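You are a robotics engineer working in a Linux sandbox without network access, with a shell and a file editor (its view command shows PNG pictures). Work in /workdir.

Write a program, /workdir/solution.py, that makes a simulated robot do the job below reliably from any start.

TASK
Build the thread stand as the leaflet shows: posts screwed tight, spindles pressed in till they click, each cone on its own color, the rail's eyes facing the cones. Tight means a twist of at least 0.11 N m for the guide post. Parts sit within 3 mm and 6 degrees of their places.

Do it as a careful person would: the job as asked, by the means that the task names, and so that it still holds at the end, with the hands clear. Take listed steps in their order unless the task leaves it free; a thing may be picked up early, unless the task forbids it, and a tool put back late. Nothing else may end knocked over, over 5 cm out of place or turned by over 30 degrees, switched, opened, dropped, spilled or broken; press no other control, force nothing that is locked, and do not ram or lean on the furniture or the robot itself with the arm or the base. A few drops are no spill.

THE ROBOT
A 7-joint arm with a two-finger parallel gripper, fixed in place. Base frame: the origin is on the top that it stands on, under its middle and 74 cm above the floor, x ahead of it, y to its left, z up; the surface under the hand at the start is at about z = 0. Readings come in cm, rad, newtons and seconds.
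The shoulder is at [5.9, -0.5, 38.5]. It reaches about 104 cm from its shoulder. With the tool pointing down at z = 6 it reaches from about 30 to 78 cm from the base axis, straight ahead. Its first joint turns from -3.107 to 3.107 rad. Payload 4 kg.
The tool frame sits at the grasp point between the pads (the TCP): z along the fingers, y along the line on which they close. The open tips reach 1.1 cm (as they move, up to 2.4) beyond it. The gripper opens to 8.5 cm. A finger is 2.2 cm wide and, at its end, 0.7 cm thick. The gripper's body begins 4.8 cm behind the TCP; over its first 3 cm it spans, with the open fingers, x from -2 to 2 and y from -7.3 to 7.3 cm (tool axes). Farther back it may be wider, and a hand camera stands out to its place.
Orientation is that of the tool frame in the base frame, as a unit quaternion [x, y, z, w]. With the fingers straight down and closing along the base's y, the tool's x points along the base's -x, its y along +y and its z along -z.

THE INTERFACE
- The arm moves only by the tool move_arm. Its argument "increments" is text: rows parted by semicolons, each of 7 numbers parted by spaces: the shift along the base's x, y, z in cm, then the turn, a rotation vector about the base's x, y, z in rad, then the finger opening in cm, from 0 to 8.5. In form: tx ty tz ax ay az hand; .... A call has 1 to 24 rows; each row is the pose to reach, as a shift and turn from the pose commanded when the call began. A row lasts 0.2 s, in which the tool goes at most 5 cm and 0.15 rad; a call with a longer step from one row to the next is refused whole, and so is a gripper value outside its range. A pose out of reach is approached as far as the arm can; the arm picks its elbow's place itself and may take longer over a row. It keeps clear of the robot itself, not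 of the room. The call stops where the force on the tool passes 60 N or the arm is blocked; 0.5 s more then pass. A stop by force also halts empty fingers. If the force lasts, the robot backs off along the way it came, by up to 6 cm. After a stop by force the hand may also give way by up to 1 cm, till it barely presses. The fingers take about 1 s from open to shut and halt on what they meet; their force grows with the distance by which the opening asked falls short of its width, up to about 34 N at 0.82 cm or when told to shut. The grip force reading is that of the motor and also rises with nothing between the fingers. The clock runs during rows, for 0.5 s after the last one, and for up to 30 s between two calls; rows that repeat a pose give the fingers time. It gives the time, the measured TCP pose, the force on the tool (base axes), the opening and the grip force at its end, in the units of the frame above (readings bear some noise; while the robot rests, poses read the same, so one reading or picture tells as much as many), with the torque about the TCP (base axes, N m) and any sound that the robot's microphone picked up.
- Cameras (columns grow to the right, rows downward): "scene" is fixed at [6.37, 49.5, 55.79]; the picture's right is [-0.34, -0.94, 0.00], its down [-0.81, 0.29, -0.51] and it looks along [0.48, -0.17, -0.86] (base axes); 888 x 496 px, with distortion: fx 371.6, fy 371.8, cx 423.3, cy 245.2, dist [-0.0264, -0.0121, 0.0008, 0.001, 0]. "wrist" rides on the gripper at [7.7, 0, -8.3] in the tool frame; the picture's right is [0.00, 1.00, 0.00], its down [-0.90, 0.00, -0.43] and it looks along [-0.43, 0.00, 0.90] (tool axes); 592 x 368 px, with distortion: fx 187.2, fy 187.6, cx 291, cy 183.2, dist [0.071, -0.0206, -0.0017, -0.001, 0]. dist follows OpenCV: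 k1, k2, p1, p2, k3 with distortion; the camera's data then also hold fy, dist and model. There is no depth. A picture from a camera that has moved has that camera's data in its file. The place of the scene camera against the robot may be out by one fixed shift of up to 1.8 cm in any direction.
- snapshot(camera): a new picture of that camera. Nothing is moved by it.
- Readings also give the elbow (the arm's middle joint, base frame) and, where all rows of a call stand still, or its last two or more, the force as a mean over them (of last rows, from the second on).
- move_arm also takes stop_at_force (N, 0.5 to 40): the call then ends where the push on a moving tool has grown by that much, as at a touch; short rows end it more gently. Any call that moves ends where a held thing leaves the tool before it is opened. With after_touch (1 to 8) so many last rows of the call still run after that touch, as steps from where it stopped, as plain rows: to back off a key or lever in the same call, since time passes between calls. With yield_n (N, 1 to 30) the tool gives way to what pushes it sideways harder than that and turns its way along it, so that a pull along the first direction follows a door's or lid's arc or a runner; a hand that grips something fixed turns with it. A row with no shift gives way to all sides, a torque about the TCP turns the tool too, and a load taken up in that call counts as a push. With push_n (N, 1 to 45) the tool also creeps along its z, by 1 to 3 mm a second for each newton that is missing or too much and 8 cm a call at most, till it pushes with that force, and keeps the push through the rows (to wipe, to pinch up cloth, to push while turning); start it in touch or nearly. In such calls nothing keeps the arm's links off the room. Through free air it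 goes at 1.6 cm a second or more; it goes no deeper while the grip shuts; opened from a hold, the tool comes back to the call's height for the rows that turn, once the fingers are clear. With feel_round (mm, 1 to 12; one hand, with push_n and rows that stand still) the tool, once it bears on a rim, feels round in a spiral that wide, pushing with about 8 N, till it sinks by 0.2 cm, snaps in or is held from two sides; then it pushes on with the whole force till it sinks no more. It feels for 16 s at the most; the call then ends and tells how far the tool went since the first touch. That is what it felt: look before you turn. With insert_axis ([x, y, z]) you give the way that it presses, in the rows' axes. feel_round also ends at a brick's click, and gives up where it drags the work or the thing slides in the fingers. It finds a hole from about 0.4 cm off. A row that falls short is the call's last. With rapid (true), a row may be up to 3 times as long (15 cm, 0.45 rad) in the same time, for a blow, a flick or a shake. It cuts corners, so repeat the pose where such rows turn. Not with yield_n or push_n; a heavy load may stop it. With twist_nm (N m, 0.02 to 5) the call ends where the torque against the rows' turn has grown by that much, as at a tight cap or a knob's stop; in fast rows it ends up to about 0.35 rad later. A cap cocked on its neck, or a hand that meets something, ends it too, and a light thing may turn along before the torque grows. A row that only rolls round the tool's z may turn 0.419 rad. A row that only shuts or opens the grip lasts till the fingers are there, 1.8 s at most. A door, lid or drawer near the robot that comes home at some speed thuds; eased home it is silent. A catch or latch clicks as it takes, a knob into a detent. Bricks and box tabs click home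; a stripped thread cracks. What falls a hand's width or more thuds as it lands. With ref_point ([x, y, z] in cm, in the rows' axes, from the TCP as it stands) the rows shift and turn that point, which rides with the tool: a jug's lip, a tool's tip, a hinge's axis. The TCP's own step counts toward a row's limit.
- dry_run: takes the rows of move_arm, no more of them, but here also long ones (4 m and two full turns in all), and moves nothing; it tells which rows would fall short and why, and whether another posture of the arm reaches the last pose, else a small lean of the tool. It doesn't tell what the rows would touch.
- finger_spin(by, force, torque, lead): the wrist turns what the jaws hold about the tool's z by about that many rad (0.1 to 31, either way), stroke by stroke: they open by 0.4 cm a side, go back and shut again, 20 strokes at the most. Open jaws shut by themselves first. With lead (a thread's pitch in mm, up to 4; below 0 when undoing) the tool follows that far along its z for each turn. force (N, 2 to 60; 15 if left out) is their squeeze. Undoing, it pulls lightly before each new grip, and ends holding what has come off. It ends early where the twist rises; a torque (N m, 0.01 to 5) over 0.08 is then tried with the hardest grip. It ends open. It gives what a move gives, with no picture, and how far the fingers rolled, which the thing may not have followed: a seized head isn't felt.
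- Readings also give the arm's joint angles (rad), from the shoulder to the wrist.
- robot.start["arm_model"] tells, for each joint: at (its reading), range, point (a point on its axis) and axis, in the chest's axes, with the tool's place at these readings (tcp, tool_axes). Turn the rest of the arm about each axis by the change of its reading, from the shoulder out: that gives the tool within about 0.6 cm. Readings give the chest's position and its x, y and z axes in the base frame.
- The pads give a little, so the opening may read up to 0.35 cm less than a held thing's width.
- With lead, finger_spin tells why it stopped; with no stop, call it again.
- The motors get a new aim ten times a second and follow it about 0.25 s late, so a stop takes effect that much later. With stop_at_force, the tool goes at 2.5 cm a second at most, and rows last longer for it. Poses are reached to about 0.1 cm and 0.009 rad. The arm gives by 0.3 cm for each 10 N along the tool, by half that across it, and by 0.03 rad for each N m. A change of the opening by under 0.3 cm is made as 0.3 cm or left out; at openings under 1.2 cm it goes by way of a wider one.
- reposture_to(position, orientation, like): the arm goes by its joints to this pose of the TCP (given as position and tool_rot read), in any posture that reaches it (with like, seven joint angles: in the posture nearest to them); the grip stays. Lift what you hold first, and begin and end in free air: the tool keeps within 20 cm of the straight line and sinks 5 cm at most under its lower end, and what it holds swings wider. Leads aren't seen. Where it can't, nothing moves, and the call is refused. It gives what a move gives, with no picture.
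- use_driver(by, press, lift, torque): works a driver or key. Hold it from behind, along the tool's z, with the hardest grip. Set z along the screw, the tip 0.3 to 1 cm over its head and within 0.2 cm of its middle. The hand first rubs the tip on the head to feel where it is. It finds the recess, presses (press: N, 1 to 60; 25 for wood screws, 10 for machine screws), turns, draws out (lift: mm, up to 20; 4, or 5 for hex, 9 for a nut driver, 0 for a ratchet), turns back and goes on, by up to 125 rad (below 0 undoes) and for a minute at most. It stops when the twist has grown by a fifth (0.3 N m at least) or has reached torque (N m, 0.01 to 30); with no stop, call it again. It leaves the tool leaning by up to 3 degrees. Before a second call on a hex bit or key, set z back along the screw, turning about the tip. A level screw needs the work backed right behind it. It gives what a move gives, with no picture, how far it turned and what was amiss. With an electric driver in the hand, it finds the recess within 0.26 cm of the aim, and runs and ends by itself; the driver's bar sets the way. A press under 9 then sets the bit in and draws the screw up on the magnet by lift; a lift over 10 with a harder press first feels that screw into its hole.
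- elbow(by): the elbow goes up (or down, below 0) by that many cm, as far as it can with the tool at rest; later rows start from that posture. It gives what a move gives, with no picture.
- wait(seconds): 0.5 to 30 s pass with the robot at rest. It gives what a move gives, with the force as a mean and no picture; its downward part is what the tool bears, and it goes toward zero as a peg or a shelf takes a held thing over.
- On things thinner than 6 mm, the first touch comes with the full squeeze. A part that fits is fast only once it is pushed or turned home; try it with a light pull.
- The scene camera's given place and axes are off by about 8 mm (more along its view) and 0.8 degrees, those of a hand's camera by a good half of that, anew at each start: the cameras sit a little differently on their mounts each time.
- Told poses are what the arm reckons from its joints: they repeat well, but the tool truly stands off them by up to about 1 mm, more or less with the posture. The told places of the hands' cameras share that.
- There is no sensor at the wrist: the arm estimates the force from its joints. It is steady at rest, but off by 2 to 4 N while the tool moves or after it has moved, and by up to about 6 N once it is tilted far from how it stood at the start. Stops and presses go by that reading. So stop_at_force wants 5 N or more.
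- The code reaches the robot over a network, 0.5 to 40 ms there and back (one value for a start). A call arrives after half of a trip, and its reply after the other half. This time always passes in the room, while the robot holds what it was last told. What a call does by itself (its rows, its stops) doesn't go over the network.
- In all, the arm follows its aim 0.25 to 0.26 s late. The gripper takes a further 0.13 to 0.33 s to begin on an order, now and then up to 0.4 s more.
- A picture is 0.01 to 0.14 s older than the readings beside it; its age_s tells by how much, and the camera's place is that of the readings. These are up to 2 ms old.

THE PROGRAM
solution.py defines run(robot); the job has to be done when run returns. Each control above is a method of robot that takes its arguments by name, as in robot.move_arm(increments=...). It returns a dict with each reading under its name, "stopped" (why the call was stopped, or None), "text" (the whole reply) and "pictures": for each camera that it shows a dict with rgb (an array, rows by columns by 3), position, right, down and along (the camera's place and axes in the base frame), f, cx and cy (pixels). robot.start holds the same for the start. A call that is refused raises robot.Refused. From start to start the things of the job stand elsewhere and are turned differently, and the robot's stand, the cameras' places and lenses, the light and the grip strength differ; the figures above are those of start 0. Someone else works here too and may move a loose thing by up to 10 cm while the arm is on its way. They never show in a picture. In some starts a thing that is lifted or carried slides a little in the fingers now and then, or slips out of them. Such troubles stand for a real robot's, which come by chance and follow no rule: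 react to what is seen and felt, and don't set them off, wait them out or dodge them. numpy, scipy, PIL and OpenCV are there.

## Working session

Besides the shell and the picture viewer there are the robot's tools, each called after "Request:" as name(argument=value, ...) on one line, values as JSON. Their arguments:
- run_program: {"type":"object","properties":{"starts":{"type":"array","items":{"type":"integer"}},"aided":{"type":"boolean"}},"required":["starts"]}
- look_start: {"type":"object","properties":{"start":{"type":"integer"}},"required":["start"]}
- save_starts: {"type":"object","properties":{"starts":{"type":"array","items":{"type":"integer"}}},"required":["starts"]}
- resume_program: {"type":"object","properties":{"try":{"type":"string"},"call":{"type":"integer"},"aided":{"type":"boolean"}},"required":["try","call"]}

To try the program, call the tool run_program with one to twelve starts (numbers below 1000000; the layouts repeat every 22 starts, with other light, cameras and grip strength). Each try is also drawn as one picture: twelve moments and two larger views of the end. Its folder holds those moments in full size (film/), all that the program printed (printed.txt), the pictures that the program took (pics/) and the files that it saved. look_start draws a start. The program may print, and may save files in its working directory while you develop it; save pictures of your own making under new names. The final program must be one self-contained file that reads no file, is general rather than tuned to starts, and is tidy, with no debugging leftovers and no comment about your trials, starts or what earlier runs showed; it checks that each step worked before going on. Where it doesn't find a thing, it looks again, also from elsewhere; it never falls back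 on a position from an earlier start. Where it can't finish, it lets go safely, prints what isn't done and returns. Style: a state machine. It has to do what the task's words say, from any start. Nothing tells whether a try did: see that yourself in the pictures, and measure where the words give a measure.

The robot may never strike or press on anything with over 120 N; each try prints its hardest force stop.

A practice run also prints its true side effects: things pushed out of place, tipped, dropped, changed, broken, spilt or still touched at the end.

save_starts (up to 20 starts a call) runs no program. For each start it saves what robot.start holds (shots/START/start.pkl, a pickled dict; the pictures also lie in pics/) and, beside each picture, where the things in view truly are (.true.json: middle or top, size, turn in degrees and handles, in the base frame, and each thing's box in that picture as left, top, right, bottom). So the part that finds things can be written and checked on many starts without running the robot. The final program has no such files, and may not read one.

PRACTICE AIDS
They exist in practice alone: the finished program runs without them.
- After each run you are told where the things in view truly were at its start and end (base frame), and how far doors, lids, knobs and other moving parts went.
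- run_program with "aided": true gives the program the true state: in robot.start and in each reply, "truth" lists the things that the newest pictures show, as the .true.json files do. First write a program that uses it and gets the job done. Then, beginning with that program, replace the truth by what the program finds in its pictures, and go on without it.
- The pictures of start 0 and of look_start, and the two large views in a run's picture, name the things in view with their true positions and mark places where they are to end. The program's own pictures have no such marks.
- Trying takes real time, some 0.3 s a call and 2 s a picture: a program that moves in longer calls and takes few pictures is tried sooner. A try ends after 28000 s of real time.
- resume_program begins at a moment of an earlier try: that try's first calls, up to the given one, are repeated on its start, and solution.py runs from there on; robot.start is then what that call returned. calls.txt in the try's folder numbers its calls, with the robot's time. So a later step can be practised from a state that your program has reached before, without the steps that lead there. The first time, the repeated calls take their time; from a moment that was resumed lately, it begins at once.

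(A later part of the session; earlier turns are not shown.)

```bash
cd /workdir && cat src/70_job.py
```

```text
# ---------------------------------------------------------------- the job

MOST_STEPS, MOST_TRIES, MOST_TOUCHES = 500, 14, 7  # in all; fresh starts for a seat; goes at a seat with one grip
HOVER = 1.8  # of a carried part over its first touch
TIGHT, POST_TORQUE = 0.11, 0.25  # N m
HARDEST_PRESS = 48


def dither(count):
    """Level shifts that wind outward from none, for a part that misses its seat."""
    return 0.05 * np.sqrt(count) * heading(2.4 * count)


class Job:
    """A state machine: each state is a method that returns the next one, or None at the end."""

    def __init__(self, robot):
        self.robot, self.scene = robot, Scene()
        self.arm = Arm(robot, self.scene)
        self.planner = Planner(self.arm)
        self.seats = seats_of(self.scene)
        self.seat = self.part = self.plan = self.inspected = None
        self.views = []
        self.doubted = np.zeros(3)  # the last place at which a part was hard to make out from over it
        self.hold = 0.0  # how far from its foot the held part is surely gripped
        self.touches = self.surveys = self.final_checks = 0

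    def run(self):
        state, steps = self.find_base, 0
        while state:
            steps += 1
            try:
                state = state() if steps < MOST_STEPS else self.finish()
            except Exception as trouble:  # whatever it is, the hand must not be left holding or touching a part
                print(f"{state.__name__}: {trouble}")
                state = self.recover if steps < MOST_STEPS + 3 else None
        missing = [seat.name for seat in self.seats if seat.part is None]
        print("Not done: " + "; ".join(missing) if missing else "The thread stand is built.")

    # -- getting to know the table

    def find_base(self):
        scene, arm = self.scene, self.arm
        self.surveys += 1
        if self.surveys > 4:
            return self.finish
        fixed = View(self.robot.snapshot(camera="scene")["pictures"]["scene"], np.zeros(6))
        aim = fixed.pose.p - fixed.pose.axis * fixed.pose.p[2] / fixed.pose.axis[2]
        scene.base, alike = search_base([fixed], aim, 40)
        here, there = bearing(arm.tool.p - arm.shoulder), bearing(aim - arm.shoulder)
        targets = [at_height(arm.shoulder, 0) + 58 * heading(a) for a in (there, here, 2 * there - here)]
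        for target in ([scene.base.p] if alike > 0.75 else []) + targets:
            self.views = arm.look_at(target, 40, 0, 15 * DEG)
            scene.base, alike = search_base(self.views, target, 35) if self.views else (None, 0)
            if alike > 0.75:
                return self.survey
        raise Setback("the base is not to be seen")

    def survey(self):
        """Sees the whole mat from high up, and learns how the wrist camera sits."""
        scene, arm = self.scene, self.arm
        middle = scene.base([*BOARD_MIDDLE, 0])
        sideways = heading(bearing(middle - arm.shoulder) + np.pi / 2)
        for offset, roll, pitch in ((-24, 0, 15), (-8, 90, 0), (8, -90, 0), (24, 0, 15), (34, 0, 25)):
            self.views += arm.look_at(middle + offset * sideways, 37, roll * DEG, pitch * DEG)
        scene.learn_colour(self.views)
        for view in self.views:
            scene.classify(view)
        scene.mount, scene.base, miss = calibrate(self.views, scene.base)
        scene.mat, alike = search_mat(self.views, middle)
        if miss > 0.5 or alike < 0.4:
            raise Setback("the pictures of the base and the mat do not agree")
        scene.bank = search_bank(self.views, scene.mat)
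        self.find_parts()
        scene.holders = []
        scene.add_holder(scene.posts)
        scene.add_holder(scene.spindles)
        scene.surveyed = True
        return self.calibrate_closely

    def calibrate_closely(self):
        scene = self.scene
        close = [view for roll, pitch in ((-90, 0), (0, 12), (90, 0), (90, -24))
                 for view in self.arm.look_at(scene.base.p, 20, roll * DEG, pitch * DEG)]
        mount, base, miss = calibrate(self.views + close, scene.base)
        if miss > 0.35:
            scene.surveyed = False
            raise Setback("the base has moved while it was measured")
        scene.mount, scene.base = mount, base
        for part in scene.others():
            scene.measure(part, self.views)
        return self.choose if all(part.pose for part in scene.parts) else self.search_table

    def find_parts(self):
        """Checks every loose part against the last views, then looks for those not seen; tells whether all are."""
        scene = self.scene
        for part in scene.others():
            if not part.done and any(scene.is_missing(part, view) for view in self.views):
                scene.refuted.append(part.middle)
                part.pose = None
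        for part in scene.parts:
            if part.pose is None:
                scene.search(part, self.views)
        return all(part.pose for part in scene.parts)

    def search_table(self):
        """Looks the mat over from new places until every part is found again."""
        scene, arm = self.scene, self.arm
        for stations in (((0, 0, 0), (26, 0, 0), (-26, 0, 0)),
                         ((-38, 0, 45), (-10, -8, -90), (14, -8, 90), (42, 0, -45)),
                         ((24, 10, 90), (0, 12, -90), (-24, 10, 90))):
            self.views = [view for x, y, roll in stations
                          for view in arm.look_at(scene.mat([x, y, 0]), 37, roll * DEG, 12 * DEG * (roll == 0))]
            scene.track_base(self.views)
            if self.views and self.find_parts():
                break
        return self.choose

    def look_round(self, target, distance, count):
        """Adds views of a point from other sides till there are so many, and measures the base in them."""
        for _ in range(count - len(self.views)):
            self.views += self.arm.look_at(target, distance, unlike=self.views)
        if not self.views:
            raise Setback("there is no place to look from")
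        self.scene.track_base(self.views)

    # -- picking a part up

    def choose(self):
        """Takes the next open seat, and the part that is in the way on the base or else easiest to bring."""
        base = self.scene.base
        self.seat = seat = next((seat for seat in self.seats if seat.part is None), None)
        if seat is None:
            return self.check_all
        seat.tries += 1
        parts = [part for part in seat.parts if part.pose and not part.done]
        if not parts:
            seat.tries += 3
            return self.search_table if seat.tries <= MOST_TRIES else self.finish
        self.part = part = min(parts, key=lambda part: (
            not seat.holds(part, base), part.setbacks // 2, self.scene.ground(part.middle) < BASE_TOP, not part.upright,
            np.linalg.norm(part.middle - base([*seat.place, 0]))))
        if part.home and seat.holds(part, base):
            return self.accept
        if seat.tries > MOST_TRIES:
            return self.finish
        self.arm.right_elbow()
        return self.make_plan if part.upright or part is self.inspected else self.inspect

    def locate(self):
        """Measures the part in the last views, or else searches them round its place; tells whether it is found."""
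        scene, part, middle = self.scene, self.part, self.part.middle
        quality = scene.measure(part, self.views, rough=True)
        if quality < FOUND:
            scene.refuted.append(middle)
        return quality > CERTAIN or scene.search(part, self.views, middle, 30)

    def inspect(self):
        """Measures the part closely from two sides, and once more from across if it lies."""
        part, self.views = self.part, []
        self.look_round(part.middle, 24, 2)
        found = self.locate()
        if found and not part.upright:
            self.views += self.arm.look_at(part.middle, 20, unlike=self.views, about=part.pose.axis)
            found = self.locate()
        if not found:
            return self.search_table
        self.inspected = part
        return self.choose if self.find_parts() or self.seat.tries > 3 else self.search_table

    def make_plan(self):
        part, seat, planner = self.part, self.seat, self.planner
        self.inspected = None
        self.plan = planner.to_seat(part, seat)
        if self.plan is None and not seat.holds(part, self.scene.base):
            self.plan = planner.to_free_spot(part, seat)
        return self.approach if self.plan else self.shove

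    def shove(self):
        """Pushes a part that lies too near something to be gripped out into the open."""
        arm, part = self.arm, self.part
        stroke = None if part.upright else self.planner.stroke(part)
        if stroke is None:
            raise Setback(f"there is no way to grip the {part.name}")
        first, touch, last = stroke
        self.planner.failed.append(first)
        arm.set_fingers(0)
        arm.travel(first.shifted(4 * UP))
        if arm.go_straight(first, step=0.5, stop_at_force=10):
            raise Setback(f"the hand met something on its way to the {part.name}")
        if not arm.go_straight(touch, step=0.4, stop_at_force=10):
            arm.go_straight(last, step=0.4, stop_at_force=10)
        part.pose = part.pose.shifted(arm.tool.p - touch.p)
        arm.shift(0.6 * unit(first.p - touch.p))
        arm.back_out(UP)
        return self.inspect

    def approach(self):
        """Goes over the part, and measures it once more from there."""
        scene, arm, part, plan = self.scene, self.arm, self.part, self.plan
        hold = part.pose.inverse() @ plan.pick
        gates = [plan.pick.shifted(-back * plan.pick.axis) for back in np.arange(5, 12)]
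        tips = np.array([part.distance(gate([0, 0, 2.4])) for gate in gates])
        gate = gates[np.argmax(np.minimum(tips, 2.5))]
        arm.travel(arm.drawn_in(gate), plan.opening)
        view, before, middle = arm.look(), part.pose, part.middle
        scene.track_base([view])
        if scene.measure(part, [view]) < FOUND or np.linalg.norm(part.middle - middle) > 0.7:
            rechecked = np.linalg.norm(self.doubted - middle) < 0.5
            part.pose, self.doubted = before, middle
            if not rechecked or scene.is_missing(part, view):
                print(f"the {part.name} is not seen where it was")
                return self.inspect
        if self.seat.tries < 4 and any(scene.is_missing(other, view) for other in scene.others(part) if not other.done):
            print("another part is not where it was")
            return self.search_table
        if part.upright:
            part.pose = Pose(part.pose.p, swing(before.axis, part.pose.axis) @ before.R)
            plan.pick = plan.pick.shifted(part.pose(hold.p) - plan.pick.p)
            grip = plan.pick.inverse() @ part.pose
            plan.grip = Pose(grip.p * [1, 0, 1], swing(grip.axis, grip.axis * [1, 0, 1]) @ grip.R)
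        else:
            plan.pick = part.pose @ hold
        return self.grip

    def grip(self):
        arm, part, plan = self.arm, self.part, self.plan
        back = (plan.pick.p - arm.tool.p) @ plan.pick.axis
        arm.go_straight(plan.pick.shifted(-min(back, 5) * plan.pick.axis))
        if arm.go_straight(plan.pick, step=0.5, stop_at_force=12):
            raise Setback(f"the hand met something on its way to the {part.name}")
        arm.set_fingers(0)
        if not -0.45 < arm.width - plan.width < 0.45 + plan.askew:
            raise Setback(f"the fingers closed on {arm.width:.1f} cm, not on the {part.name}")
        arm.held, arm.held_width = part, arm.width
        arm.grip = plan.grip if arm.width - plan.width < 0.45 else arm.tool.inverse() @ part.pose
        part.pose, part.home = arm.tool @ arm.grip, False
        self.hold, self.touches = arm.grip.inverse().p[2], 0
        return self.lift if plan.goal else self.sink

    def lift(self):
        """Lifts the part clear and sees whether it has come along; a squat one that has not is gripped afresh."""
        arm, part, grip, rest = self.arm, self.part, self.arm.grip, self.part.middle[2]
        arm.back_out(UP)
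        lifted = part.middle[2]
        self.measure_in_hand()
        sag = lifted - part.middle[2]
        if sag > 1.1:
            print(f"the {part.name} has slid in the fingers")
        if sag <= 1.1 or part.shape in (POST, SPINDLE):
            part.pose = (arm.tool @ grip).shifted(-sag * (sag > 1.1) * UP)
            arm.grip = arm.tool.inverse() @ part.pose
        elif lifted - sag < rest + 0.7:
            arm.lower(lifted - rest, 7)
            self.withdraw()
            return self.inspect
        return self.carry

    # -- bringing it to its seat

    def carry(self):
        """Brings the part over its goal."""
        arm, seat = self.arm, self.seat
        if arm.gaps([arm.tool])[0] < 1.2:
            arm.back_out(UP)
        if self.plan.seated:
            self.plan = self.planner.onward(self.part, seat)
        rise = HOVER + (seat.entry - seat.home if self.plan.seated else 0)
        arm.travel((self.plan.goal @ arm.grip.inverse()).shifted(rise * UP))
        return self.align if self.plan.seated else self.put_down

    def measure_in_hand(self):
        """Measures how the part lies in the fingers, and gives the picture."""
        arm = self.arm
        view = arm.look()
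        if self.scene.measure_held(arm.held, arm.tool, view) < 0.25:
            print(f"the {arm.held.name} is hard to make out in the fingers")
            arm.held.pose = arm.tool @ arm.grip
        arm.grip = arm.tool.inverse() @ arm.held.pose
        return view

    def put_down(self):
        """Sets the part on the mat, to grip it afresh."""
        arm, part, goal = self.arm, self.part, self.plan.goal
        self.measure_in_hand()
        arm.bring(arm.grip.p, part.pose.p, swing(part.pose.axis, goal.axis))
        arm.lower(max(part.pose.p[2] - goal.p[2], 0), 7)
        self.withdraw()
        return self.inspect

    def withdraw(self):
        self.arm.let_go()
        self.arm.back_out(-self.arm.tool.axis)

    def height(self):
        """Of the held part's lower end over the base's top."""
        return self.part.pose.p[2] - self.scene.base.p[2]

    def align(self):
        """Measures part and base in one picture, and brings the part upright to just over its seat."""
        scene, arm, part, seat = self.scene, self.arm, self.part, self.seat
        self.touches += 1
        if self.touches > MOST_TOUCHES:
            raise Setback(f"the {part.name} does not go into its seat")
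        scene.track_base([self.measure_in_hand()])
        if seat.shape is RAIL:
            foot, axis = UP * RAIL.length / 2, part.pose.R[:, 1] * np.sign(part.pose.R[2, 1])
            goal = scene.base([*seat.place, seat.entry + RAIL.half[1] + HOVER])
        else:
            foot, axis = np.zeros(3), part.pose.axis
            goal = scene.base([*seat.place, seat.entry + 0.5]) + dither(self.touches - 1)
        lean = angle_between(axis, UP)
        if lean > 5 * DEG or np.linalg.norm((part.pose(foot) - goal)[:2]) > 1.5:
            print(f"the {part.name} has slid in the fingers, or the base has moved")
            return self.carry
        if lean > 1 * DEG:
            arm.bring(arm.grip(foot), part.pose(foot), swing(axis, UP))
        if seat.shape is RAIL:
            return self.mount_rail
        if seat.shape is POST and abs(arm.grip.inverse().p[2] - self.hold) > 0.6:
            return self.gauge
        arm.bring(arm.grip(foot), goal)
        return self.sink

    def gauge(self):
        """Touches the base beside the stud with a post that has slid, to feel how far down its foot is."""
        arm, part, seat = self.arm, self.part, self.seat
        arm.bring(arm.grip.p, self.scene.base([*np.subtract(seat.place, [0, 2]), self.height()]))
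        if not arm.lower(self.height() + 1.5, 7):
            raise Setback("the post has not touched the base")
        part.pose = part.pose.shifted(-self.height() * UP)
        arm.grip = arm.tool.inverse() @ part.pose
        self.hold = arm.grip.inverse().p[2]
        arm.shift((seat.entry + HOVER) * UP)
        arm.bring(arm.grip.p, self.scene.base([*seat.place, self.height()]))
        return self.align

    def sink(self):
        """Pushes a round part gently down into its seat, feeling for the way if it bears on a rim."""
        arm, part, seat = self.arm, self.part, self.seat
        arm.lower(max(self.height() - seat.home, 0), 9)
        if self.height() > seat.sunk and seat.shape in (POST, SPINDLE, CUSHION):
            arm.follow([arm.aim] * 2, push_n=12, feel_round=3, insert_axis=[0, 0, -1])
        if self.height() > seat.sunk:
            self.measure_in_hand()
        if self.height() > seat.sunk:
            arm.go_straight(Pose(arm.tool.p + (seat.entry + HOVER - self.height()) * UP, arm.aim.R), step=0.6)
            return self.align
        if not arm.stopped:
            arm.go_straight(arm.tool)
        if seat.shape not in (POST, SPINDLE):
            part.home = True
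        hold = arm.grip.inverse().p
        if part.home or tilt_of(arm.tool) > 6 * DEG or np.linalg.norm(hold[:2]) > 0.4 or hold[2] > POST.body[1]:
            return self.release
        return self.screw if seat.shape is POST else self.press

    def screw(self):
        arm, part = self.arm, self.part
        arm.held = None
        for _ in range(4):
            arm.note(self.robot.finger_spin(by=31, lead=1.0, torque=POST_TORQUE))
            arm.opening = arm.width
            if arm.stopped:
                break
        slipping = re.search(r"at about ([0-9.]+) N m", arm.stopped)
        part.home = "torque asked" in arm.stopped or bool(slipping and float(slipping.group(1)) > 1.4 * TIGHT)
        if not part.home:
            raise Setback(f"the post has not come tight: {arm.stopped}")
        return self.release

    def press(self):
        """Presses harder and harder till the click, giving way to the side; with no click, tries a light pull."""
        arm, part = self.arm, self.part
        start, slack = arm.aim, arm.force
        for _ in range(14):
            push = arm.force - slack
            if part.home or push[2] > HARDEST_PRESS or arm.shift(0.015 * push * [1, 1, 0] - 0.35 * UP, step=0.2):
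                break
        bottom = Pose(arm.tool.p, start.R)
        if not part.home:
            arm.go_straight(bottom.shifted(0.6 * UP), step=0.4)
            part.home = arm.tool.p[2] - bottom.p[2] < 0.35
        arm.go_straight(bottom, step=0.6)
        return self.release

    def find_pins(self):
        """The tops of the two pins in the order of the rail's holes, from a look past the rail at the base."""
        scene, arm = self.scene, self.arm
        sides = [arm.aim.shifted(side * scene.base.R[:, 1]) for side in (-3.2, 3.2)]
        arm.go_straight(sides[np.argmax(np.minimum(arm.gaps(sides), 1.5) + [arm.reaches(side) for side in sides])])
        scene.track_base([arm.look()])
        pins = scene.base(np.c_[STUDS, [POST.length] * 2])
        return pins if (pins[1] - pins[0]) @ self.part.pose.axis > 0 else pins[::-1]

    def mount_rail(self):
        """Lowers the rail onto the pins; an end that bears on its pin is lifted a little and tried beside."""
        arm, rail, seat = self.arm, self.part, self.seat
        pins, middle = self.find_pins(), UP * RAIL.length / 2
        for count in range(13):
            holes = rail.pose(RAIL.hole_centres)
            heights = holes[:, 2] - RAIL.half[1] - self.scene.base.p[2]
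            if heights.max() < seat.sunk:
                rail.home = True
                return self.release
            free = heights > seat.entry - 0.5
            lift = seat.entry + 0.35 - heights[free].min() if free.any() else 0.2
            aims = np.where(free[:, None], pins + dither(count), holes)
            for _ in range(3):
                turn = wrap(bearing(aims[1] - aims[0]) - bearing(rail.pose.axis))
                arm.bring(arm.grip(middle), at_height(aims.mean(0), holes[:, 2].mean() + lift), rot(turn * UP))
                if abs(wrap(bearing(aims[1] - aims[0]) - bearing(rail.pose.axis))) < 0.004:
                    break
            arm.lower(heights.mean() + lift - seat.home, 6 if free.any() else 12)
            self.measure_in_hand()
        arm.shift((seat.entry + HOVER - heights.min()) * UP, step=0.4)
        self.touches += 1
        return self.align

    # -- making sure

    def release(self):
        part, seat = self.part, self.seat
        if part.shape is not RAIL:
            part.pose = Pose(self.scene.base([*seat.place, 0 if part.shape is POST and part.home else seat.home]))
        self.withdraw()
        self.views = [self.arm.look()]
        return self.verify

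    def seen_seated(self):
        """Whether the last views show the part in its seat; None if they do not tell."""
        scene, part, felt = self.scene, self.part, self.part.pose
        for rough, least in ((False, FOUND), (True, CERTAIN)):
            if scene.measure(part, self.views, rough) > least:
                return self.seat.holds(part, scene.base)
            part.pose = felt
        return False if any(scene.is_missing(part, view) for view in self.views) else None

    def verify(self):
        """Sees whether the part has stayed where it was left, from up to three sides."""
        part, felt = self.part, self.part.pose
        for count in (1, 2, 3):
            part.pose = felt
            self.look_round(part.middle, 24, count)
            seated = self.seen_seated()
            if seated:
                return self.choose
        if seated is None:
            print(f"the {part.name} is hard to make out in its seat")
            return self.choose
        print(f"the {part.name} is not in its seat")
        part.home = False
        return self.inspect

    def accept(self):
        self.seat.part, self.part.done = self.part, True
        return self.choose

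    def check_all(self):
        """Looks the whole stand over, and opens again any seat that does not show its part."""
        self.final_checks, self.views = self.final_checks + 1, []
        if self.final_checks > 4:
            return self.finish
        self.look_round(self.scene.base([*BOARD_MIDDLE, 6]), 30, 2)
        for self.seat in self.seats:
            self.part, left = self.seat.part, self.seat.part.pose
            if self.part.shape is not SPINDLE and self.seen_seated() is False:
                self.seat.part, self.part.done, self.part.pose, self.views = None, False, left, []
                return self.verify
        return self.finish

    # -- when things go wrong

    def let_down(self):
        """Lowers what is held till it rests, lets go and gets the hand clear."""
        arm = self.arm
        if arm.held:
            arm.lower(max(arm.held.pose.p[2] - self.scene.ground(arm.held.pose.p), 0), 8)
        self.withdraw()

    def recover(self):
        """Has another go with what is held, or puts it by; or else gets the hand empty and clear, and takes stock."""
        if self.arm.held and self.plan.seated:
            self.touches += 3
            self.plan.seated = self.touches < MOST_TOUCHES
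            self.measure_in_hand()
            if not self.plan.seated:
                self.plan = self.planner.onward(self.part)
            return self.carry
        if self.plan:
            self.planner.failed.append(self.plan.pick)
        self.let_down()
        if not self.scene.surveyed:
            return self.find_base
        if self.part and self.part.pose and not self.part.done and self.part is not self.inspected:
            self.inspected = self.part
            self.part.setbacks += 1
            return self.inspect
        return self.choose

    def finish(self):
        """Leaves the hand empty and well clear of everything."""
        if self.arm.held or self.arm.gaps([self.arm.tool])[0] < 1.5:
            self.let_down()
        return None


def run(robot):
    Job(robot).run()
```

```bash
cd /workdir && cat src/60_plan.py
```

```text
# ---------------------------------------------------------------- choosing grips and places

MOST_TILT = 52 * DEG  # of the tool from straight down


class Seat:
    """A part's place on the base. Heights are those of the part's lower end over the base's top."""

    def __init__(self, name, parts, place, entry, sunk, home):
        self.name, self.parts, self.place, self.shape = name, parts, place, parts[0].shape
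        self.entry, self.sunk, self.home = entry, sunk, home  # at the first touch; surely in; as far as it is pushed
        self.part, self.tries = None, 0

    def holds(self, part, base):
        """Whether a part is in this seat, fastened or not."""
        pose = base.inverse() @ part.pose
        if self.shape is RAIL:
            holes = np.array(sorted(pose(RAIL.hole_centres), key=lambda hole: hole[0]))
            return pose.R[1, 0] < 0 and np.abs(holes - np.c_[STUDS, [self.home + RAIL.half[1]] * 2]).max() < 0.5
        play = 0.5 if self.shape in (POST, SPINDLE, CUSHION) else 0.25
        centred = np.linalg.norm(pose.p[:2] - self.place) < play
        return centred and pose.p[2] < self.sunk and angle_between(pose.axis, UP) < 5 * DEG


def seats_of(scene):
    """The seats in the leaflet's order."""
    return [*(Seat("a guide post screwed onto its stud", scene.posts, stud, STUD_HEIGHT, 0.75, THREAD)
              for stud in STUDS),
            *(Seat(f"a spindle pressed into the {colour} ring", scene.spindles, place, 0.0, -0.7, -1.2)
              for colour, place in reversed(RINGS.items())),
            *(Seat(f"the {colour} cone on its spindle", [scene.cones[colour]], place, 7.0, 0.6, 0.0)
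              for colour, place in RINGS.items()),
            Seat("the pincushion in the brass ring", [scene.cushion], BRASS_RING, BRASS_HEIGHT, 0.3, 0.0),
            Seat("the rail on the posts' pins", [scene.rail], (0.0, STUDS[0][1]), POST.length, 14.85, 14.5)]


def rail_at(underside, eyes):
    """The level rail with the middle of its underside at a point and its eyes headed that way."""
    x = heading(eyes)
    pose = Pose([0, 0, 0], np.column_stack([x, UP, np.cross(x, UP)]))
    return pose.shifted(underside - pose([0, -RAIL.half[1], RAIL.length / 2]))


def turned_over(rail):
    """The rail's pose as it reads from its other end; it looks the same either way."""
    return rail @ Pose(RAIL.length * UP, DOWN)


class Plan:
    """Where to grip a part and where to take it."""

    def __init__(self, pick, grip, width, askew=0.0, opening=None):
        self.pick, self.grip = pick, grip  # the tool's pose, and the part's in the tool's frame
        self.width, self.askew = width, askew  # of the fingers on the part, and how much more if it stays askew
        self.opening = opening  # on their way to it
        self.goal = None  # the part's pose at the end; none if it stays where it is
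        self.seated = False  # whether that is in its seat


class Planner:
    def __init__(self, arm):
        self.arm, self.scene = arm, arm.scene
        self.failed = []  # tool poses of picks that came to nothing

    @staticmethod
    def grips(part, fetch):
        """Yields (cost, tool pose in the part's frame, width) for each way to hold a part; more just to fetch it."""
        shape = part.shape
        if shape is RAIL:
            flat = abs(part.pose.R[2, 1]) > 0.6
            for offset, turn in grid([3.7, 5.5] + fetch * [-4, 8, -8, 10.4, -10.4], np.arange(0, 360, 90) * DEG):
                if (abs(np.sin(turn)) > 0.5) == flat:
                    for way in (-1, 1):
                        pose = Pose(UP * shape.length / 2, rot(turn * UP) @ DOWN @ rot([0, way * np.pi / 2, 0]))
                        yield abs(offset) / 3, pose @ Pose([-offset, 0, 0]), 2 * RAIL.half[0 if flat else 1]
            return
        balls = shape.balls()
        pitches = (0, 10, 20, 28, 36, 44) if part.upright else (42, 50, 66, 90, 114, 135)
        for pitch in {sign * p * DEG for p in pitches for sign in (-1, 1)}:
            end_on = 30 * DEG < pitch < 56 * DEG  # to the wrist camera
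            on_foot = min(1.6 + 2.2 * np.cos(pitch), 3.25)  # the pads are to reach the pincushion's wooden foot
            heights = {POST: [12.8, 10, 7.5] + fetch * [5, 2.5], SPINDLE: [5.95, 5.0] + fetch * [2.3, 7.4],
                       CUSHION: [on_foot, on_foot - 0.75]}.get(shape, [6.3, 4.7] + fetch * [3.0])
            for rank, height in enumerate(heights):
                width = 2 * (shape.r.max() if shape is CUSHION else shape.radius(height - 1.5 * (shape.r.max() > 2)))
                if (PALM.distance(tool_at(height * UP, 0, pitch).local(balls[:, :3])) - balls[:, 3]).min() > 0.4:
                    for turn in np.arange(0, 360, 15) * DEG:
                        yield 0.5 * rank + 3.8 * abs(pitch) + 3 * end_on, tool_at(height * UP, turn, pitch), width

    def workable(self, tool, rise):
        """Whether the arm can work at a tool pose, and rise from it so far."""
        return tilt_of(tool) < MOST_TILT and self.arm.reaches(tool) and self.arm.reaches(tool.shifted(rise * UP))

    def strain(self, pick):
        """How awkward a pick is for the arm, and how like those that have failed."""
        arm, roll = self.arm, self.arm.roll(pick)
        failures = sum(np.linalg.norm(old.p - pick.p) < 2 and np.linalg.norm(rotvec(old.R @ pick.R.T)) < 0.4
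                       for old in self.failed)
        return ((roll / 2.2) ** 4 + 0.1 * abs(roll - arm.roll(arm.tool)) + 3 * abs(pick.R[2, 1])
                + 2 * (not arm.reaches(pick.shifted(-5 * pick.axis))) + 4 * failures)

    def picks(self, part, fetch=False):
        """Yields the plans to pick a part up that are in reach and clear, the easiest first, with their costs.

        A lying part that is only to be fetched to a better place may be gripped askew: the pads set it square.
        """
        arm, choices = self.arm, []
        slants = [(0, 0)]
        if fetch and not part.upright:
            slants = grid(range(-18, 19, 3), [0]) if part.shape is RAIL else grid([0], [-36, -18, 0, 18, 36])
        for cost, hold, width in self.grips(part, fetch):
            for lean, skew in np.array(slants) * DEG:
                pick = part.pose @ level([0, 0, 0], lean) @ hold
                pick.R = rot(skew * UP) @ pick.R
                needed = width / np.cos(skew) + 2.2 * np.tan(abs(skew))
                if needed < 7.4 and self.workable(pick, 2):
                    total = cost + self.strain(pick) + 19 * abs(lean) + 8 * abs(skew)
                    choices.append((total, len(choices), hold, pick, width, needed))
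        for cost, _, hold, pick, width, needed in sorted(choices):
            lift = self.lift_off_ground(part, pick, width)
            if lift is None:
                continue
            pick = pick @ Pose(lift)
            way_in = [pick.shifted(-back * pick.axis) for back in (0, 1.5, 3, 5, 7)]
            closed = arm.clearance([pick], width, but=[part], floors=10)[0]
            for room in (1.8, 0.9) if closed > 0.3 else ():
                opening = min(needed + room, WIDE_OPEN)
                gap = min(closed, arm.clearance(way_in, opening, but=[part], floors=10).min())
                if gap > 0.3:
                    plan = Plan(pick, (hold @ Pose(lift)).inverse(), width, needed - width, opening)
                    yield cost + 2 * max(1.3 - gap, 0) + 3 * (room < 1), plan
                    break

    def lift_off_ground(self, part, pick, width):
        """The shift, in the tool's frame, that keeps the fingertips off the ground and still on a lying part."""
        if part.upright:
            return np.zeros(3)
        axis = part.pose.axis @ pick.R
        away = -unit((UP - axis[2] * axis) * [1, 0, 1])
        tips = grid([-1.1, 1.1], [-width / 2 - 0.7, width / 2 + 0.7], [fingertip(width)])
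        short = (self.scene.ground(pick(tips)) + 0.17 - pick(tips)[:, 2]).max()
        lift = max(short, 0) / max((pick.R @ away)[2], 0.2)
        return lift * away if (-tips @ away).max() - lift > (-0.25 if part.shape is RAIL else 0.25) else None

    def best_place(self, part, plan, goals, entry):
        """The (cost, goal) at which a part can best be lowered by entry with this grip; None if at none."""
        arm, choices = self.arm, []
        for cost, goal in goals:
            tool = goal @ plan.grip.inverse()
            if self.workable(tool, entry + 2):
                roll = arm.roll(tool)
                total = cost + (roll / 2.2) ** 4 + 0.15 * abs(roll - arm.roll(plan.pick))
                choices.append((total, len(choices), goal, tool))
        best = None
        for cost, _, goal, tool in sorted(choices)[:30]:
            if best and cost >= best[0]:
                break
            ways = [tool.shifted(h * UP) for h in np.arange(0, entry + 3, 1.5)]
            ways += [tool.shifted(-back * tool.axis) for back in (2, 4, 6)]
            gap = arm.clearance(ways, plan.width + 1.2, but=[part], floors=10).min()
            if gap > 0.3 and (best is None or cost + 2 * max(2 - gap, 0) < best[0]):
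                best = cost + 2 * max(2 - gap, 0), goal
        return best

    def seat_goals(self, seat):
        point = self.scene.base([*seat.place, seat.home])
        if seat.shape is RAIL:
            goal = rail_at(point, self.scene.base.yaw - np.pi / 2)
            return [(0, goal), (0, turned_over(goal))]
        return [(0, level(point, yaw)) for yaw in np.arange(0, 360, 15) * DEG]

    def free_goals(self, part, lying):
        """Poses on the roomiest spot of the mat at which a part can be gripped afresh."""
        scene, arm = self.scene, self.arm
        spots = scene.mat(grid(np.arange(-38, 39, 2), np.arange(-12, 13, 2), [0]))
        room = scene.room(spots + 0.5 * UP, MAT_TOP, part)
        far = np.linalg.norm((spots - arm.shoulder)[:, :2], axis=-1)
        merit = np.minimum(room, 11) - (far - 60).clip(0) * 0.4 - 0.03 * np.linalg.norm(spots - part.middle, axis=-1)
        goals = []
        for rank in range(3):
            spot = spots[np.argmax(merit)]
            merit[np.linalg.norm(spots - spot, axis=-1) < 5] = -np.inf
            for yaw in np.arange(0, 360, 15) * DEG:
                goal = scene.laid(part.shape, part.pose, spot, yaw) if lying else level(spot, yaw)
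                balls = part.shape.balls()
                if scene.clearance(goal(balls[:, :3]) + 0.3 * UP, balls[:, 3], [part], 10) > 1.5:
                    goals.append((rank, goal))
        return goals

    def pair(self, part, goals, entry=0.0, fetch=False):
        """The best plan that takes a part to one of the goals; None if there is none."""
        best, least, tried = None, np.inf, 0
        for cost, plan in self.picks(part, fetch):
            if not any(tilt_of(goal @ plan.grip.inverse()) < MOST_TILT for _, goal in goals):
                continue
            place, tried = self.best_place(part, plan, goals, entry), tried + 1
            if place and cost + place[0] < least:
                best, least, plan.goal = plan, cost + place[0], place[1]
            if tried > (12 if best else 80):
                break
        return best

    def in_place(self, part):
        """A plan to grip a part from straight above where it stands; None if there is none."""
        plans = [(cost, plan) for cost, plan in self.picks(part) if tilt_of(plan.pick) < 5 * DEG]
        return min(plans, key=lambda choice: choice[0])[1] if plans else None

    def to_seat(self, part, seat):
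        """A plan that brings a part to a seat, or grips it again where it sits there unfastened; or None."""
        if seat.shape in (POST, SPINDLE) and seat.holds(part, self.scene.base):
            plan = self.in_place(part)
        else:
            plan = self.pair(part, self.seat_goals(seat), seat.entry - seat.home)
        if plan:
            plan.seated = True
        return plan

    def onward(self, part, seat=None):
        """A plan for the part in the fingers: to the seat if it can go there as it is held, or else to a free spot."""
        plan = Plan(self.arm.tool, self.arm.grip, self.arm.width)
        place = seat and self.best_place(part, plan, self.seat_goals(seat), seat.entry - seat.home)
        plan.seated = bool(place)
        for lying in ([True] if part.shape is RAIL else [False, True]):
            place = place or self.best_place(part, plan, self.free_goals(part, lying), 0)
        if not place:
            raise Setback(f"there is no place for the {part.name}")
        plan.goal = place[1]
        return plan

    def to_free_spot(self, part, seat):
        """A plan that stands a part up, or else lays it where it can be picked up for its seat."""
        if part.shape not in (POST, SPINDLE, RAIL):
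            plan = self.pair(part, self.free_goals(part, False), fetch=part.upright)
            if plan or part.upright:
                return plan
        goals, now = [], part.pose
        for cost, part.pose in self.free_goals(part, True)[::2]:
            onward = self.seat_goals(seat)[:2]
            for ease, plan in self.picks(part):
                if any(tilt_of(goal @ plan.grip.inverse()) < MOST_TILT for _, goal in onward):
                    goals.append((cost + ease, part.pose))
                    break
        part.pose = now
        return self.pair(part, goals, fetch=True) if goals else None


    def shoves(self, part, ends, floor):
        """Yields (cost, end, shift) for pushes at an end of a lying part, whose other end then keeps to its line."""
        scene, balls, span = self.scene, part.shape.balls(), part.shape.length
        points, shares = part.pose(balls[:, :3]), np.linspace(0, 1, 10)[:, None, None]
        for end in ends:
            ahead = heading(bearing(part.middle - end))
            share = (points - end) @ ahead / span
            for veer, length in grid(np.array([0, -22, 22, -45, 45, -62, 62]) * DEG, [4, 7, 11, 16]):
                shift, aside = length * rot(veer * UP) @ ahead, length * np.sin(veer) * np.cross(UP, ahead)
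                if np.linalg.norm(aside) < 0.5 * span:
                    way = points + shares * (shift - np.outer(share, aside))
                    gaps = scene.room(way, floor, part) - balls[:, 3]
                    jam = max(min(gaps[0].min(), 0) - gaps.min() - 0.1, 0)
                    outside = (np.abs(scene.mat.local(way[-1])[:, :2]) - MAT_HALF + 4).clip(0).max()
                    far = max(np.linalg.norm((way[-1].mean(0) - self.arm.shoulder)[:2]) - 65, 0)
                    cost = 0.15 * length + veer ** 2 + 0.5 * (outside + far) - 2 * gaps[-1].clip(max=3).mean()
                    if jam == 0 or length == 4:
                        yield cost + 6 * jam, end, shift

    def stroke(self, part):
        """Three tool poses by which the shut fingers meet a hemmed-in part and push it into the open; or None."""
        scene, hand, choices = self.scene, hand_balls(0), []
        ends = part.pose(np.outer([0, part.shape.length], UP))
        floor, best = scene.ground(ends).min(), (np.inf, None)
        for cost, end, shift in self.shoves(part, ends, floor):
            ahead, height = heading(bearing(part.middle - end)), max(end[2] - 0.7, scene.ground(end) + 0.25)
            for aside, turn, pitch in grid([-0.5, 0, 0.5], np.arange(0, 360, 90) * DEG, np.arange(-28, 29, 14) * DEG):
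                tip = at_height(end, height + 1.1 * abs(np.sin(pitch))) + aside * np.cross(UP, ahead) - 0.7 * ahead
                touch = tool_at(tip, bearing(ahead) + turn, pitch) @ Pose(-fingertip(0) * UP)
                stroke = [touch.shifted(-1.5 * ahead), touch, touch.shifted(shift)]
                if self.workable(stroke[0], 4) and self.workable(stroke[2], 4):
                    choices.append((cost + abs(aside) + 3 * abs(pitch) + self.strain(stroke[0]), len(choices), stroke))
        for cost, _, (first, touch, last) in sorted(choices):
            if cost >= best[0]:
                break
            down = first(hand[:, :3]) + np.outer([0, 2, 4], UP)[:, None]
            across = np.linspace(touch(hand[:, :3]), last(hand[:, :3]), 10)
            gap = (np.r_[scene.room(np.r_[down, across], floor, part), part.distance(down)] - hand[:, 3]).min()
            meets = (part.distance(across[0] + (touch.p - first.p) / 2) - hand[:, 3]).min() < -0.2
            if meets and gap > 0.1 and cost + 4 * max(0.7 - gap, 0) < best[0]:
                best = cost + 4 * max(0.7 - gap, 0), (first, touch, last)
        return best[1]
```

```bash
cd /workdir && cat src/50_arm.py
```

```text
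# ---------------------------------------------------------------- the arm

DOWN = np.diag([1.0, -1.0, -1.0])  # the tool with its fingers down and its x along the base's x
CAMERA = np.array([7.7, 0.0, -8.3])  # in the tool's frame
UPPER_ARM, FOREARM, WRIST_TO_TCP, WRIST_REACH = 42.1, 31.4, 30.95, 72.3
WIDE_OPEN = 8.5


class Setback(Exception):
    """Something did not go as planned; the job backs off and takes stock."""


class Slip(Setback):
    """The held part has left the fingers."""


def tool_at(point, yaw, pitch=0.0):
    """A tool pose whose x is headed along yaw and whose fingers are pitched that way."""
    return Pose(point, rot(yaw * UP) @ DOWN @ rot([0, pitch, 0]))


def tilt_of(tool):
    return angle_between(tool.axis, -UP)


class Linkage:
    """The arm's joints, to foresee what they do along a way."""

    def __init__(self, start):
        model, chest = start["arm_model"], np.array(start["chest position"])
        self.rest, self.limits = np.array(model["at"]), np.transpose(model["range"])
        self.points, self.axes = model["point"] + chest, unit(np.array(model["axis"]))
        self.tool = Pose(model["tcp"] + chest, np.transpose(model["tool_axes"]))

    def forward(self, joints):
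        """The tool's pose, and how it moves (in m and rad) with each joint."""
        frame, lines = Pose([0, 0, 0]), []
        for point, axis, angle in zip(self.points, self.axes, joints - self.rest):
            lines.append((frame(point), frame.R @ axis))
            turn = rot(angle * axis)
            frame = frame @ Pose(point - turn @ point, turn)
        tool, (points, axes) = frame @ self.tool, map(np.array, zip(*lines))
        return tool, np.vstack([np.cross(axes, tool.p - points).T / 100, axes.T])

    def follows(self, joints, goals):
        """Whether the joints, moving as little as they can, take the tool through poses with the wrist still bent."""
        least_bend = min(0.2, joints[5] - 0.05) if joints[5] > 0 else -np.inf
        most_roll = max(2.95, abs(joints[6]) + 0.05)
        for goal in goals:
            for _ in range(4):
                tool, slopes = self.forward(joints)
                miss = np.r_[(goal.p - tool.p) / 100, rotvec(goal.R @ tool.R.T)]
                step = slopes.T @ np.linalg.solve(slopes @ slopes.T + 1e-4 * np.eye(6), miss)
                joints = np.clip(joints + step / max(1, np.abs(step).max() / 0.3), *self.limits)
            if np.abs(miss).max() > 0.01 or joints[5] < least_bend or abs(joints[6]) > most_roll:
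                return False
        return True


class Arm:
    def __init__(self, robot, scene):
        self.robot, self.scene, self.linkage = robot, scene, Linkage(robot.start)
        self.held = self.grip = None  # the part in the fingers, and its pose in the tool's frame
        self.held_width = 0.0
        self.opening = WIDE_OPEN
        self.note(robot.start)
        self.aim = self.tool  # the pose commanded, round which the measured one scatters
        self.shoulder = at_height(self.linkage.points[0], self.linkage.points[1][2])

    def note(self, reply, aim=None):
        """Takes in the readings after a call that was to end at the aim."""
        self.tool = Pose(reply["position"], Rotation.from_quat(reply["tool_rot"]).as_matrix())
        self.joints, self.width = np.array(reply["joint angles"]), reply["grip_width"]
        self.force, self.stopped = np.array(reply["contact_force"]), reply.get("stopped") or ""
        self.aim = self.tool if self.stopped or aim is None else aim
        miss = self.aim.inverse() @ self.tool
        if abs(self.force[2]) < 4 and (np.linalg.norm(miss.p) > 0.17 or np.linalg.norm(rotvec(miss.R)) > 0.015):
            self.aim = self.tool
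        part = self.held
        if part:
            part.pose = self.tool @ self.grip
            if part.shape is SPINDLE and any(sound in str(reply.get("heard")) for sound in ("snap", "click")):
                part.home = True
            if "left the tool" in self.stopped or self.width < 0.6 * self.held_width:
                self.held, part.pose = None, Pose(at_height(part.pose.p, self.scene.ground(part.pose.p)), part.pose.R)
                raise Slip(f"the {part.name} slipped out of the fingers")
        return reply

    def span(self, tool):
        """From the shoulder to the wrist."""
        return tool.p - WRIST_TO_TCP * tool.axis - self.shoulder

    def wrist(self, tool):
        """The twist, bend and roll of the last three joints at a pose, with the elbow straight up."""
        span = self.span(tool)
        far = np.linalg.norm(span)
        cosine = (FOREARM ** 2 + far ** 2 - UPPER_ARM ** 2) / (2 * FOREARM * far)
        dip = np.arccos(np.clip(cosine, -1, 1)) - np.arcsin(span[2] / far)
        x, y, z = tool.R.T @ rot(bearing(span) * UP) @ rot([0, dip, 0])
        hinge = np.array([0, -z[2], z[1]])
        return -np.arctan2(z[1], -z[2]), np.arccos(np.clip(z[0], -1, 1)), np.arctan2(hinge @ x, -hinge @ y)

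    def roll(self, tool):
        return self.wrist(tool)[2]

    def reaches(self, tool):
        """Whether a pose is in easy reach; a wrist that is nearly straight would spin round."""
        if not 30 < np.linalg.norm(self.span(tool)) < WRIST_REACH:
            return False
        twist, bend, roll = self.wrist(tool)
        return abs(twist) < 1.5 and 0.35 < bend < 1.85 and abs(roll) < 2.8

    def coordinates(self, tool):
        """Position, heading and lean of a pose; a straight line in them keeps the last joint in its range."""
        near = bearing(self.span(tool)) + (self.joints[6] if tool is self.tool else self.roll(tool))
        yaw = near + wrap(bearing((swing(tool.axis, -UP) @ tool.R)[:, 0]) - near)
        return np.r_[tool.p, yaw, (rot(-yaw * UP) @ rotvec(swing(-UP, tool.axis)))[:2]]

    def drawn_in(self, tool):
        """The pose, brought nearer if it is out of reach."""
        span = self.span(tool)
        excess = np.hypot(*span[:2]) - np.sqrt(max(WRIST_REACH ** 2 - span[2] ** 2, 0))
        return tool.shifted(-max(excess, 0) * unit(span * [1, 1, 0]))

    def line(self, stops, step):
        """Poses along straight lines through coordinates."""
        poses = []
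        for a, b in zip(stops, stops[1:]):
            count = np.ceil(max(np.linalg.norm((b - a)[:3]) / step, np.linalg.norm((b - a)[3:]) / 0.1) - 0.01)
            for c in np.linspace(a, b, int(count) + 1)[1:]:
                poses.append(self.drawn_in(Pose(c[:3], rot(c[3] * UP) @ rot([c[4], c[5], 0]) @ DOWN)))
        return poses

    def clearance(self, tools, opening, load=None, but=(), floors=1.0):
        """The gap that the hand keeps at each pose; load is (shape, grip) of a part in it."""
        balls = hand_balls(opening)
        if load:
            own = load[0].balls()
            balls = np.vstack([balls, np.c_[load[1](own[:, :3]), own[:, 3]]])
        return self.scene.clearance(np.array([tool(balls[:, :3]) for tool in tools]), balls[:, 3], but, floors)

    def gaps(self, tools, opening=None):
        """Clearances of the hand as it is now, with what it holds."""
        if self.held:
            return self.clearance(tools, self.width, (self.held.shape, self.grip), [self.held])
        return self.clearance(tools, opening or self.opening)

    def rows(self, tools):
        """The poses as text; a turn goes on past a half turn without a jump."""
        rows, last = [], np.zeros(3)
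        for tool in tools:
            turn = rotvec(tool.R @ self.aim.R.T)
            last = min((turn, turn - 2 * np.pi * unit(turn)), key=lambda way: np.linalg.norm(way - last))
            rows.append(" ".join(f"{value:.4f}" for value in (*(tool.p - self.aim.p), *last, self.opening)))
        return ";".join(rows)

    def follow(self, tools, **options):
        """Moves through poses a row apart; tells whether it was stopped on the way."""
        for i in range(0, len(tools), 24):
            self.note(self.robot.move_arm(increments=self.rows(tools[i:i + 24]), **options), tools[i:i + 24][-1])
            if self.stopped:
                return True
        return False

    def can_follow(self, tools):
        """Asks the robot whether it could go through these poses."""
        picked = [tools[i] for i in np.unique(np.linspace(0, len(tools) - 1, 24).round().astype(int))]
        try:
            return "fall short" not in self.robot.dry_run(increments=self.rows(picked))["text"]
        except self.robot.Refused:
            return False

    def crossings(self, a, b):
        """Yields the stops of a way across: straight, turning first or last, unleaning; with a load, round bends."""
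        unleaning = [np.r_[a[:4], 0, 0], np.r_[b[:4], 0, 0]]
        for turns in ([], [np.r_[a[:3], b[3:]]], [np.r_[b[:3], a[3:]]], unleaning):
            yield [a, *turns, b]
        aside = np.r_[np.cross(UP, unit(b[:3] - a[:3])), 0, 0, 0]
        for side, share in grid([-4, 4, -8, 8], [0.5, 0.25, 0.75]) if self.held else ():
            bend = a + share * (b - a) + side * aside
            if (np.abs(self.scene.mat.local(bend[:3])[:2]) < MAT_HALF - 8).all():
                yield [a, bend, b]

    def routes(self, goal):
        """Yields ways to a pose, up, over and down, that keep clear of everything, the lowest first.

        Under a slender part there is room, if it can be had, for it to sag in the fingers.
        """
        start, end = self.coordinates(self.tool), self.coordinates(goal)
        margin = min(1.5, *(self.gaps([self.tool, goal]) - 0.15))
        for sag in (2.0, 0.0) if self.held and self.held.shape.r.max() < 1 else (0.0,):
            for height in [None, *np.arange(max(start[2], end[2]), 44, 2.5)]:
                for across in self.crossings(*(np.r_[c[:2], height or c[2], c[3:]] for c in (start, end))):
                    stops = [start, *across, end]
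                    tools = self.line(stops, 2.5 if self.held else 3.5) or [goal]
                    sagged = [tool.shifted(-sag * UP) for tool in self.line(across, 1.2)] if sag else []
                    clear = self.gaps(self.line(stops, 1.2) + sagged or tools).min() > margin
                    if clear and self.linkage.follows(self.joints, tools):
                        yield tools

    def route(self, goal):
        """The first of the free ways to a pose that the arm can follow; None if there is none."""
        return next(filter(self.can_follow, islice(self.routes(goal), 5)), None)

    def detour(self, goal):
        """A way to a pose after the elbow is righted, here or else with the fingers down over that pose."""
        self.right_elbow(0)
        tools = self.route(goal)
        for height in () if tools else (12, 20, 28):
            over = self.drawn_in(tool_at(goal.p + height * UP, self.coordinates(goal)[3]))
            way = self.gaps([over])[0] > 1.5 and self.route(over)
            if way:
                self.travel(over, tools=way)
                self.right_elbow(0)
                return self.route(goal)
        return tools

    def travel(self, goal, opening=None, tools=None):
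        """Goes to a pose through free air, by the poses given or a way of its own."""
        opening = 0.0 if self.held else opening or self.opening
        if not tools and abs(opening - self.opening) > 0.3 and self.gaps([self.tool], opening)[0] > 0.3:
            self.set_fingers(opening)
        tools = tools or self.route(goal) or self.detour(goal)
        if tools is None:
            raise Setback("there is no free way for the hand")
        if self.follow(tools + tools[-1:]) or np.linalg.norm(self.tool.p - goal.p) > 0.8:
            raise Setback("the arm was stopped on its way")
        if abs(opening - self.opening) > 0.3:
            self.set_fingers(opening)

    def go_straight(self, goal, step=1.0, **options):
        """Goes straight to a pose nearby; tells whether it was stopped on the way."""
        shift, turn = goal.p - self.aim.p, rotvec(goal.R @ self.aim.R.T)
        count = int(max(np.linalg.norm(shift) / step, np.linalg.norm(turn) / 0.06)) + 1
        return self.follow([Pose(self.aim.p + t * shift, rot(t * turn) @ self.aim.R)
                            for t in np.linspace(0, 1, count + 1)[1:]], **options)

    def shift(self, by, step=1.0, **options):
        return self.go_straight(self.aim.shifted(by), step, **options)

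    def bring(self, own, point, turn=np.eye(3)):
        """Brings a point of the tool's frame to a point nearby, turning the tool as well."""
        goal = Pose(point - turn @ self.tool.R @ own, turn @ self.aim.R)
        self.go_straight(goal)
        if self.aim is self.tool and not self.stopped:
            self.go_straight(goal)

    def lower(self, by, force):
        """Goes down to a touch that is due after so far, slowly at the last; tells whether it touched."""
        depths = np.r_[np.arange(by - 1.0, 0.2, -0.45)[::-1], np.arange(by + 1.0, max(by - 0.9, 0.05), -0.2)[::-1]]
        return self.follow([self.aim.shifted(-depth * UP) for depth in depths], stop_at_force=force)

    def back_out(self, way, most=14.0):
        """Moves the way given until the hand and its load are in free air."""
        lengths = np.arange(0.5, most, 0.5)
        tools = [self.tool.shifted(way * length) for length in lengths]
        gaps = np.where([np.linalg.norm(self.span(tool)) < WRIST_REACH + 0.5 for tool in tools], self.gaps(tools), -9)
        self.go_straight(Pose(tools[np.argmax(np.minimum(gaps, 1.7))].p, self.aim.R), step=1.2)

    def set_fingers(self, opening):
        self.opening = float(np.clip(opening, 0, WIDE_OPEN))
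        self.follow([self.aim] * 2)

    def let_go(self):
        self.held = None
        self.set_fingers(self.width + 1.3)

    def right_elbow(self, allowed=0.55):
        """Brings the elbow back up if it has wandered to one side."""
        if abs(self.joints[2]) > allowed:
            self.note(self.robot.elbow(by=15), self.aim)

    def look(self):
        """A picture from the wrist camera."""
        picture = self.robot.snapshot(camera="wrist")["pictures"]["wrist"]
        view = View(picture, self.scene.mount, self.tool, self.width)
        if self.scene.mat_colour is not None:
            self.scene.classify(view)
        return view

    def viewpoint(self, target, distance, roll, pitch):
        """The tool pose that has the target ahead of the fingers in the picture, from this distance."""
        tool = tool_at([0, 0, 0], bearing(target - self.shoulder) + roll, pitch)
        return tool.shifted(target - tool(CAMERA + distance * np.array([-0.21, 0, 0.98])))

    def look_at(self, target, distance, roll=None, pitch=12 * DEG, unlike=(), about=np.zeros(3)):
        """Takes a picture of a point from a free place near the angles asked, and unlike some views about an axis.

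        Gives a list with the view in it, or an empty one if there is no such place.
        """
        roll = np.clip(self.roll(self.tool), -2, 2) if roll is None else roll
        across, choices = np.eye(3) - np.outer(about, about), []
        for more, turn, lean in grid([0, 4, 9], np.arange(-135, 136, 22.5) * DEG, np.arange(-24, 37, 12) * DEG):
            tool = self.viewpoint(target, distance + more, turn, lean)
            sight = across @ (tool(CAMERA) - target)
            parallaxes = [angle_between(sight, across @ (view.pose.p - target)) for view in unlike]
            if self.reaches(tool) and min(parallaxes, default=1) > 0.4:
                choices.append((more / 10 + abs(turn - roll) / 2 + 2 * abs(lean - pitch), tool))
        tools = [tool for _, tool in sorted(choices, key=lambda choice: choice[0])]
        free = (tool for tool in tools if min(self.gaps([tool], opening)[0] for opening in (0.5, WIDE_OPEN)) > 2)
        for tool in islice(free, 12):
            way = self.route(tool)
            if way:
                self.travel(tool, WIDE_OPEN, way)
                return [self.look()]
        return []
```

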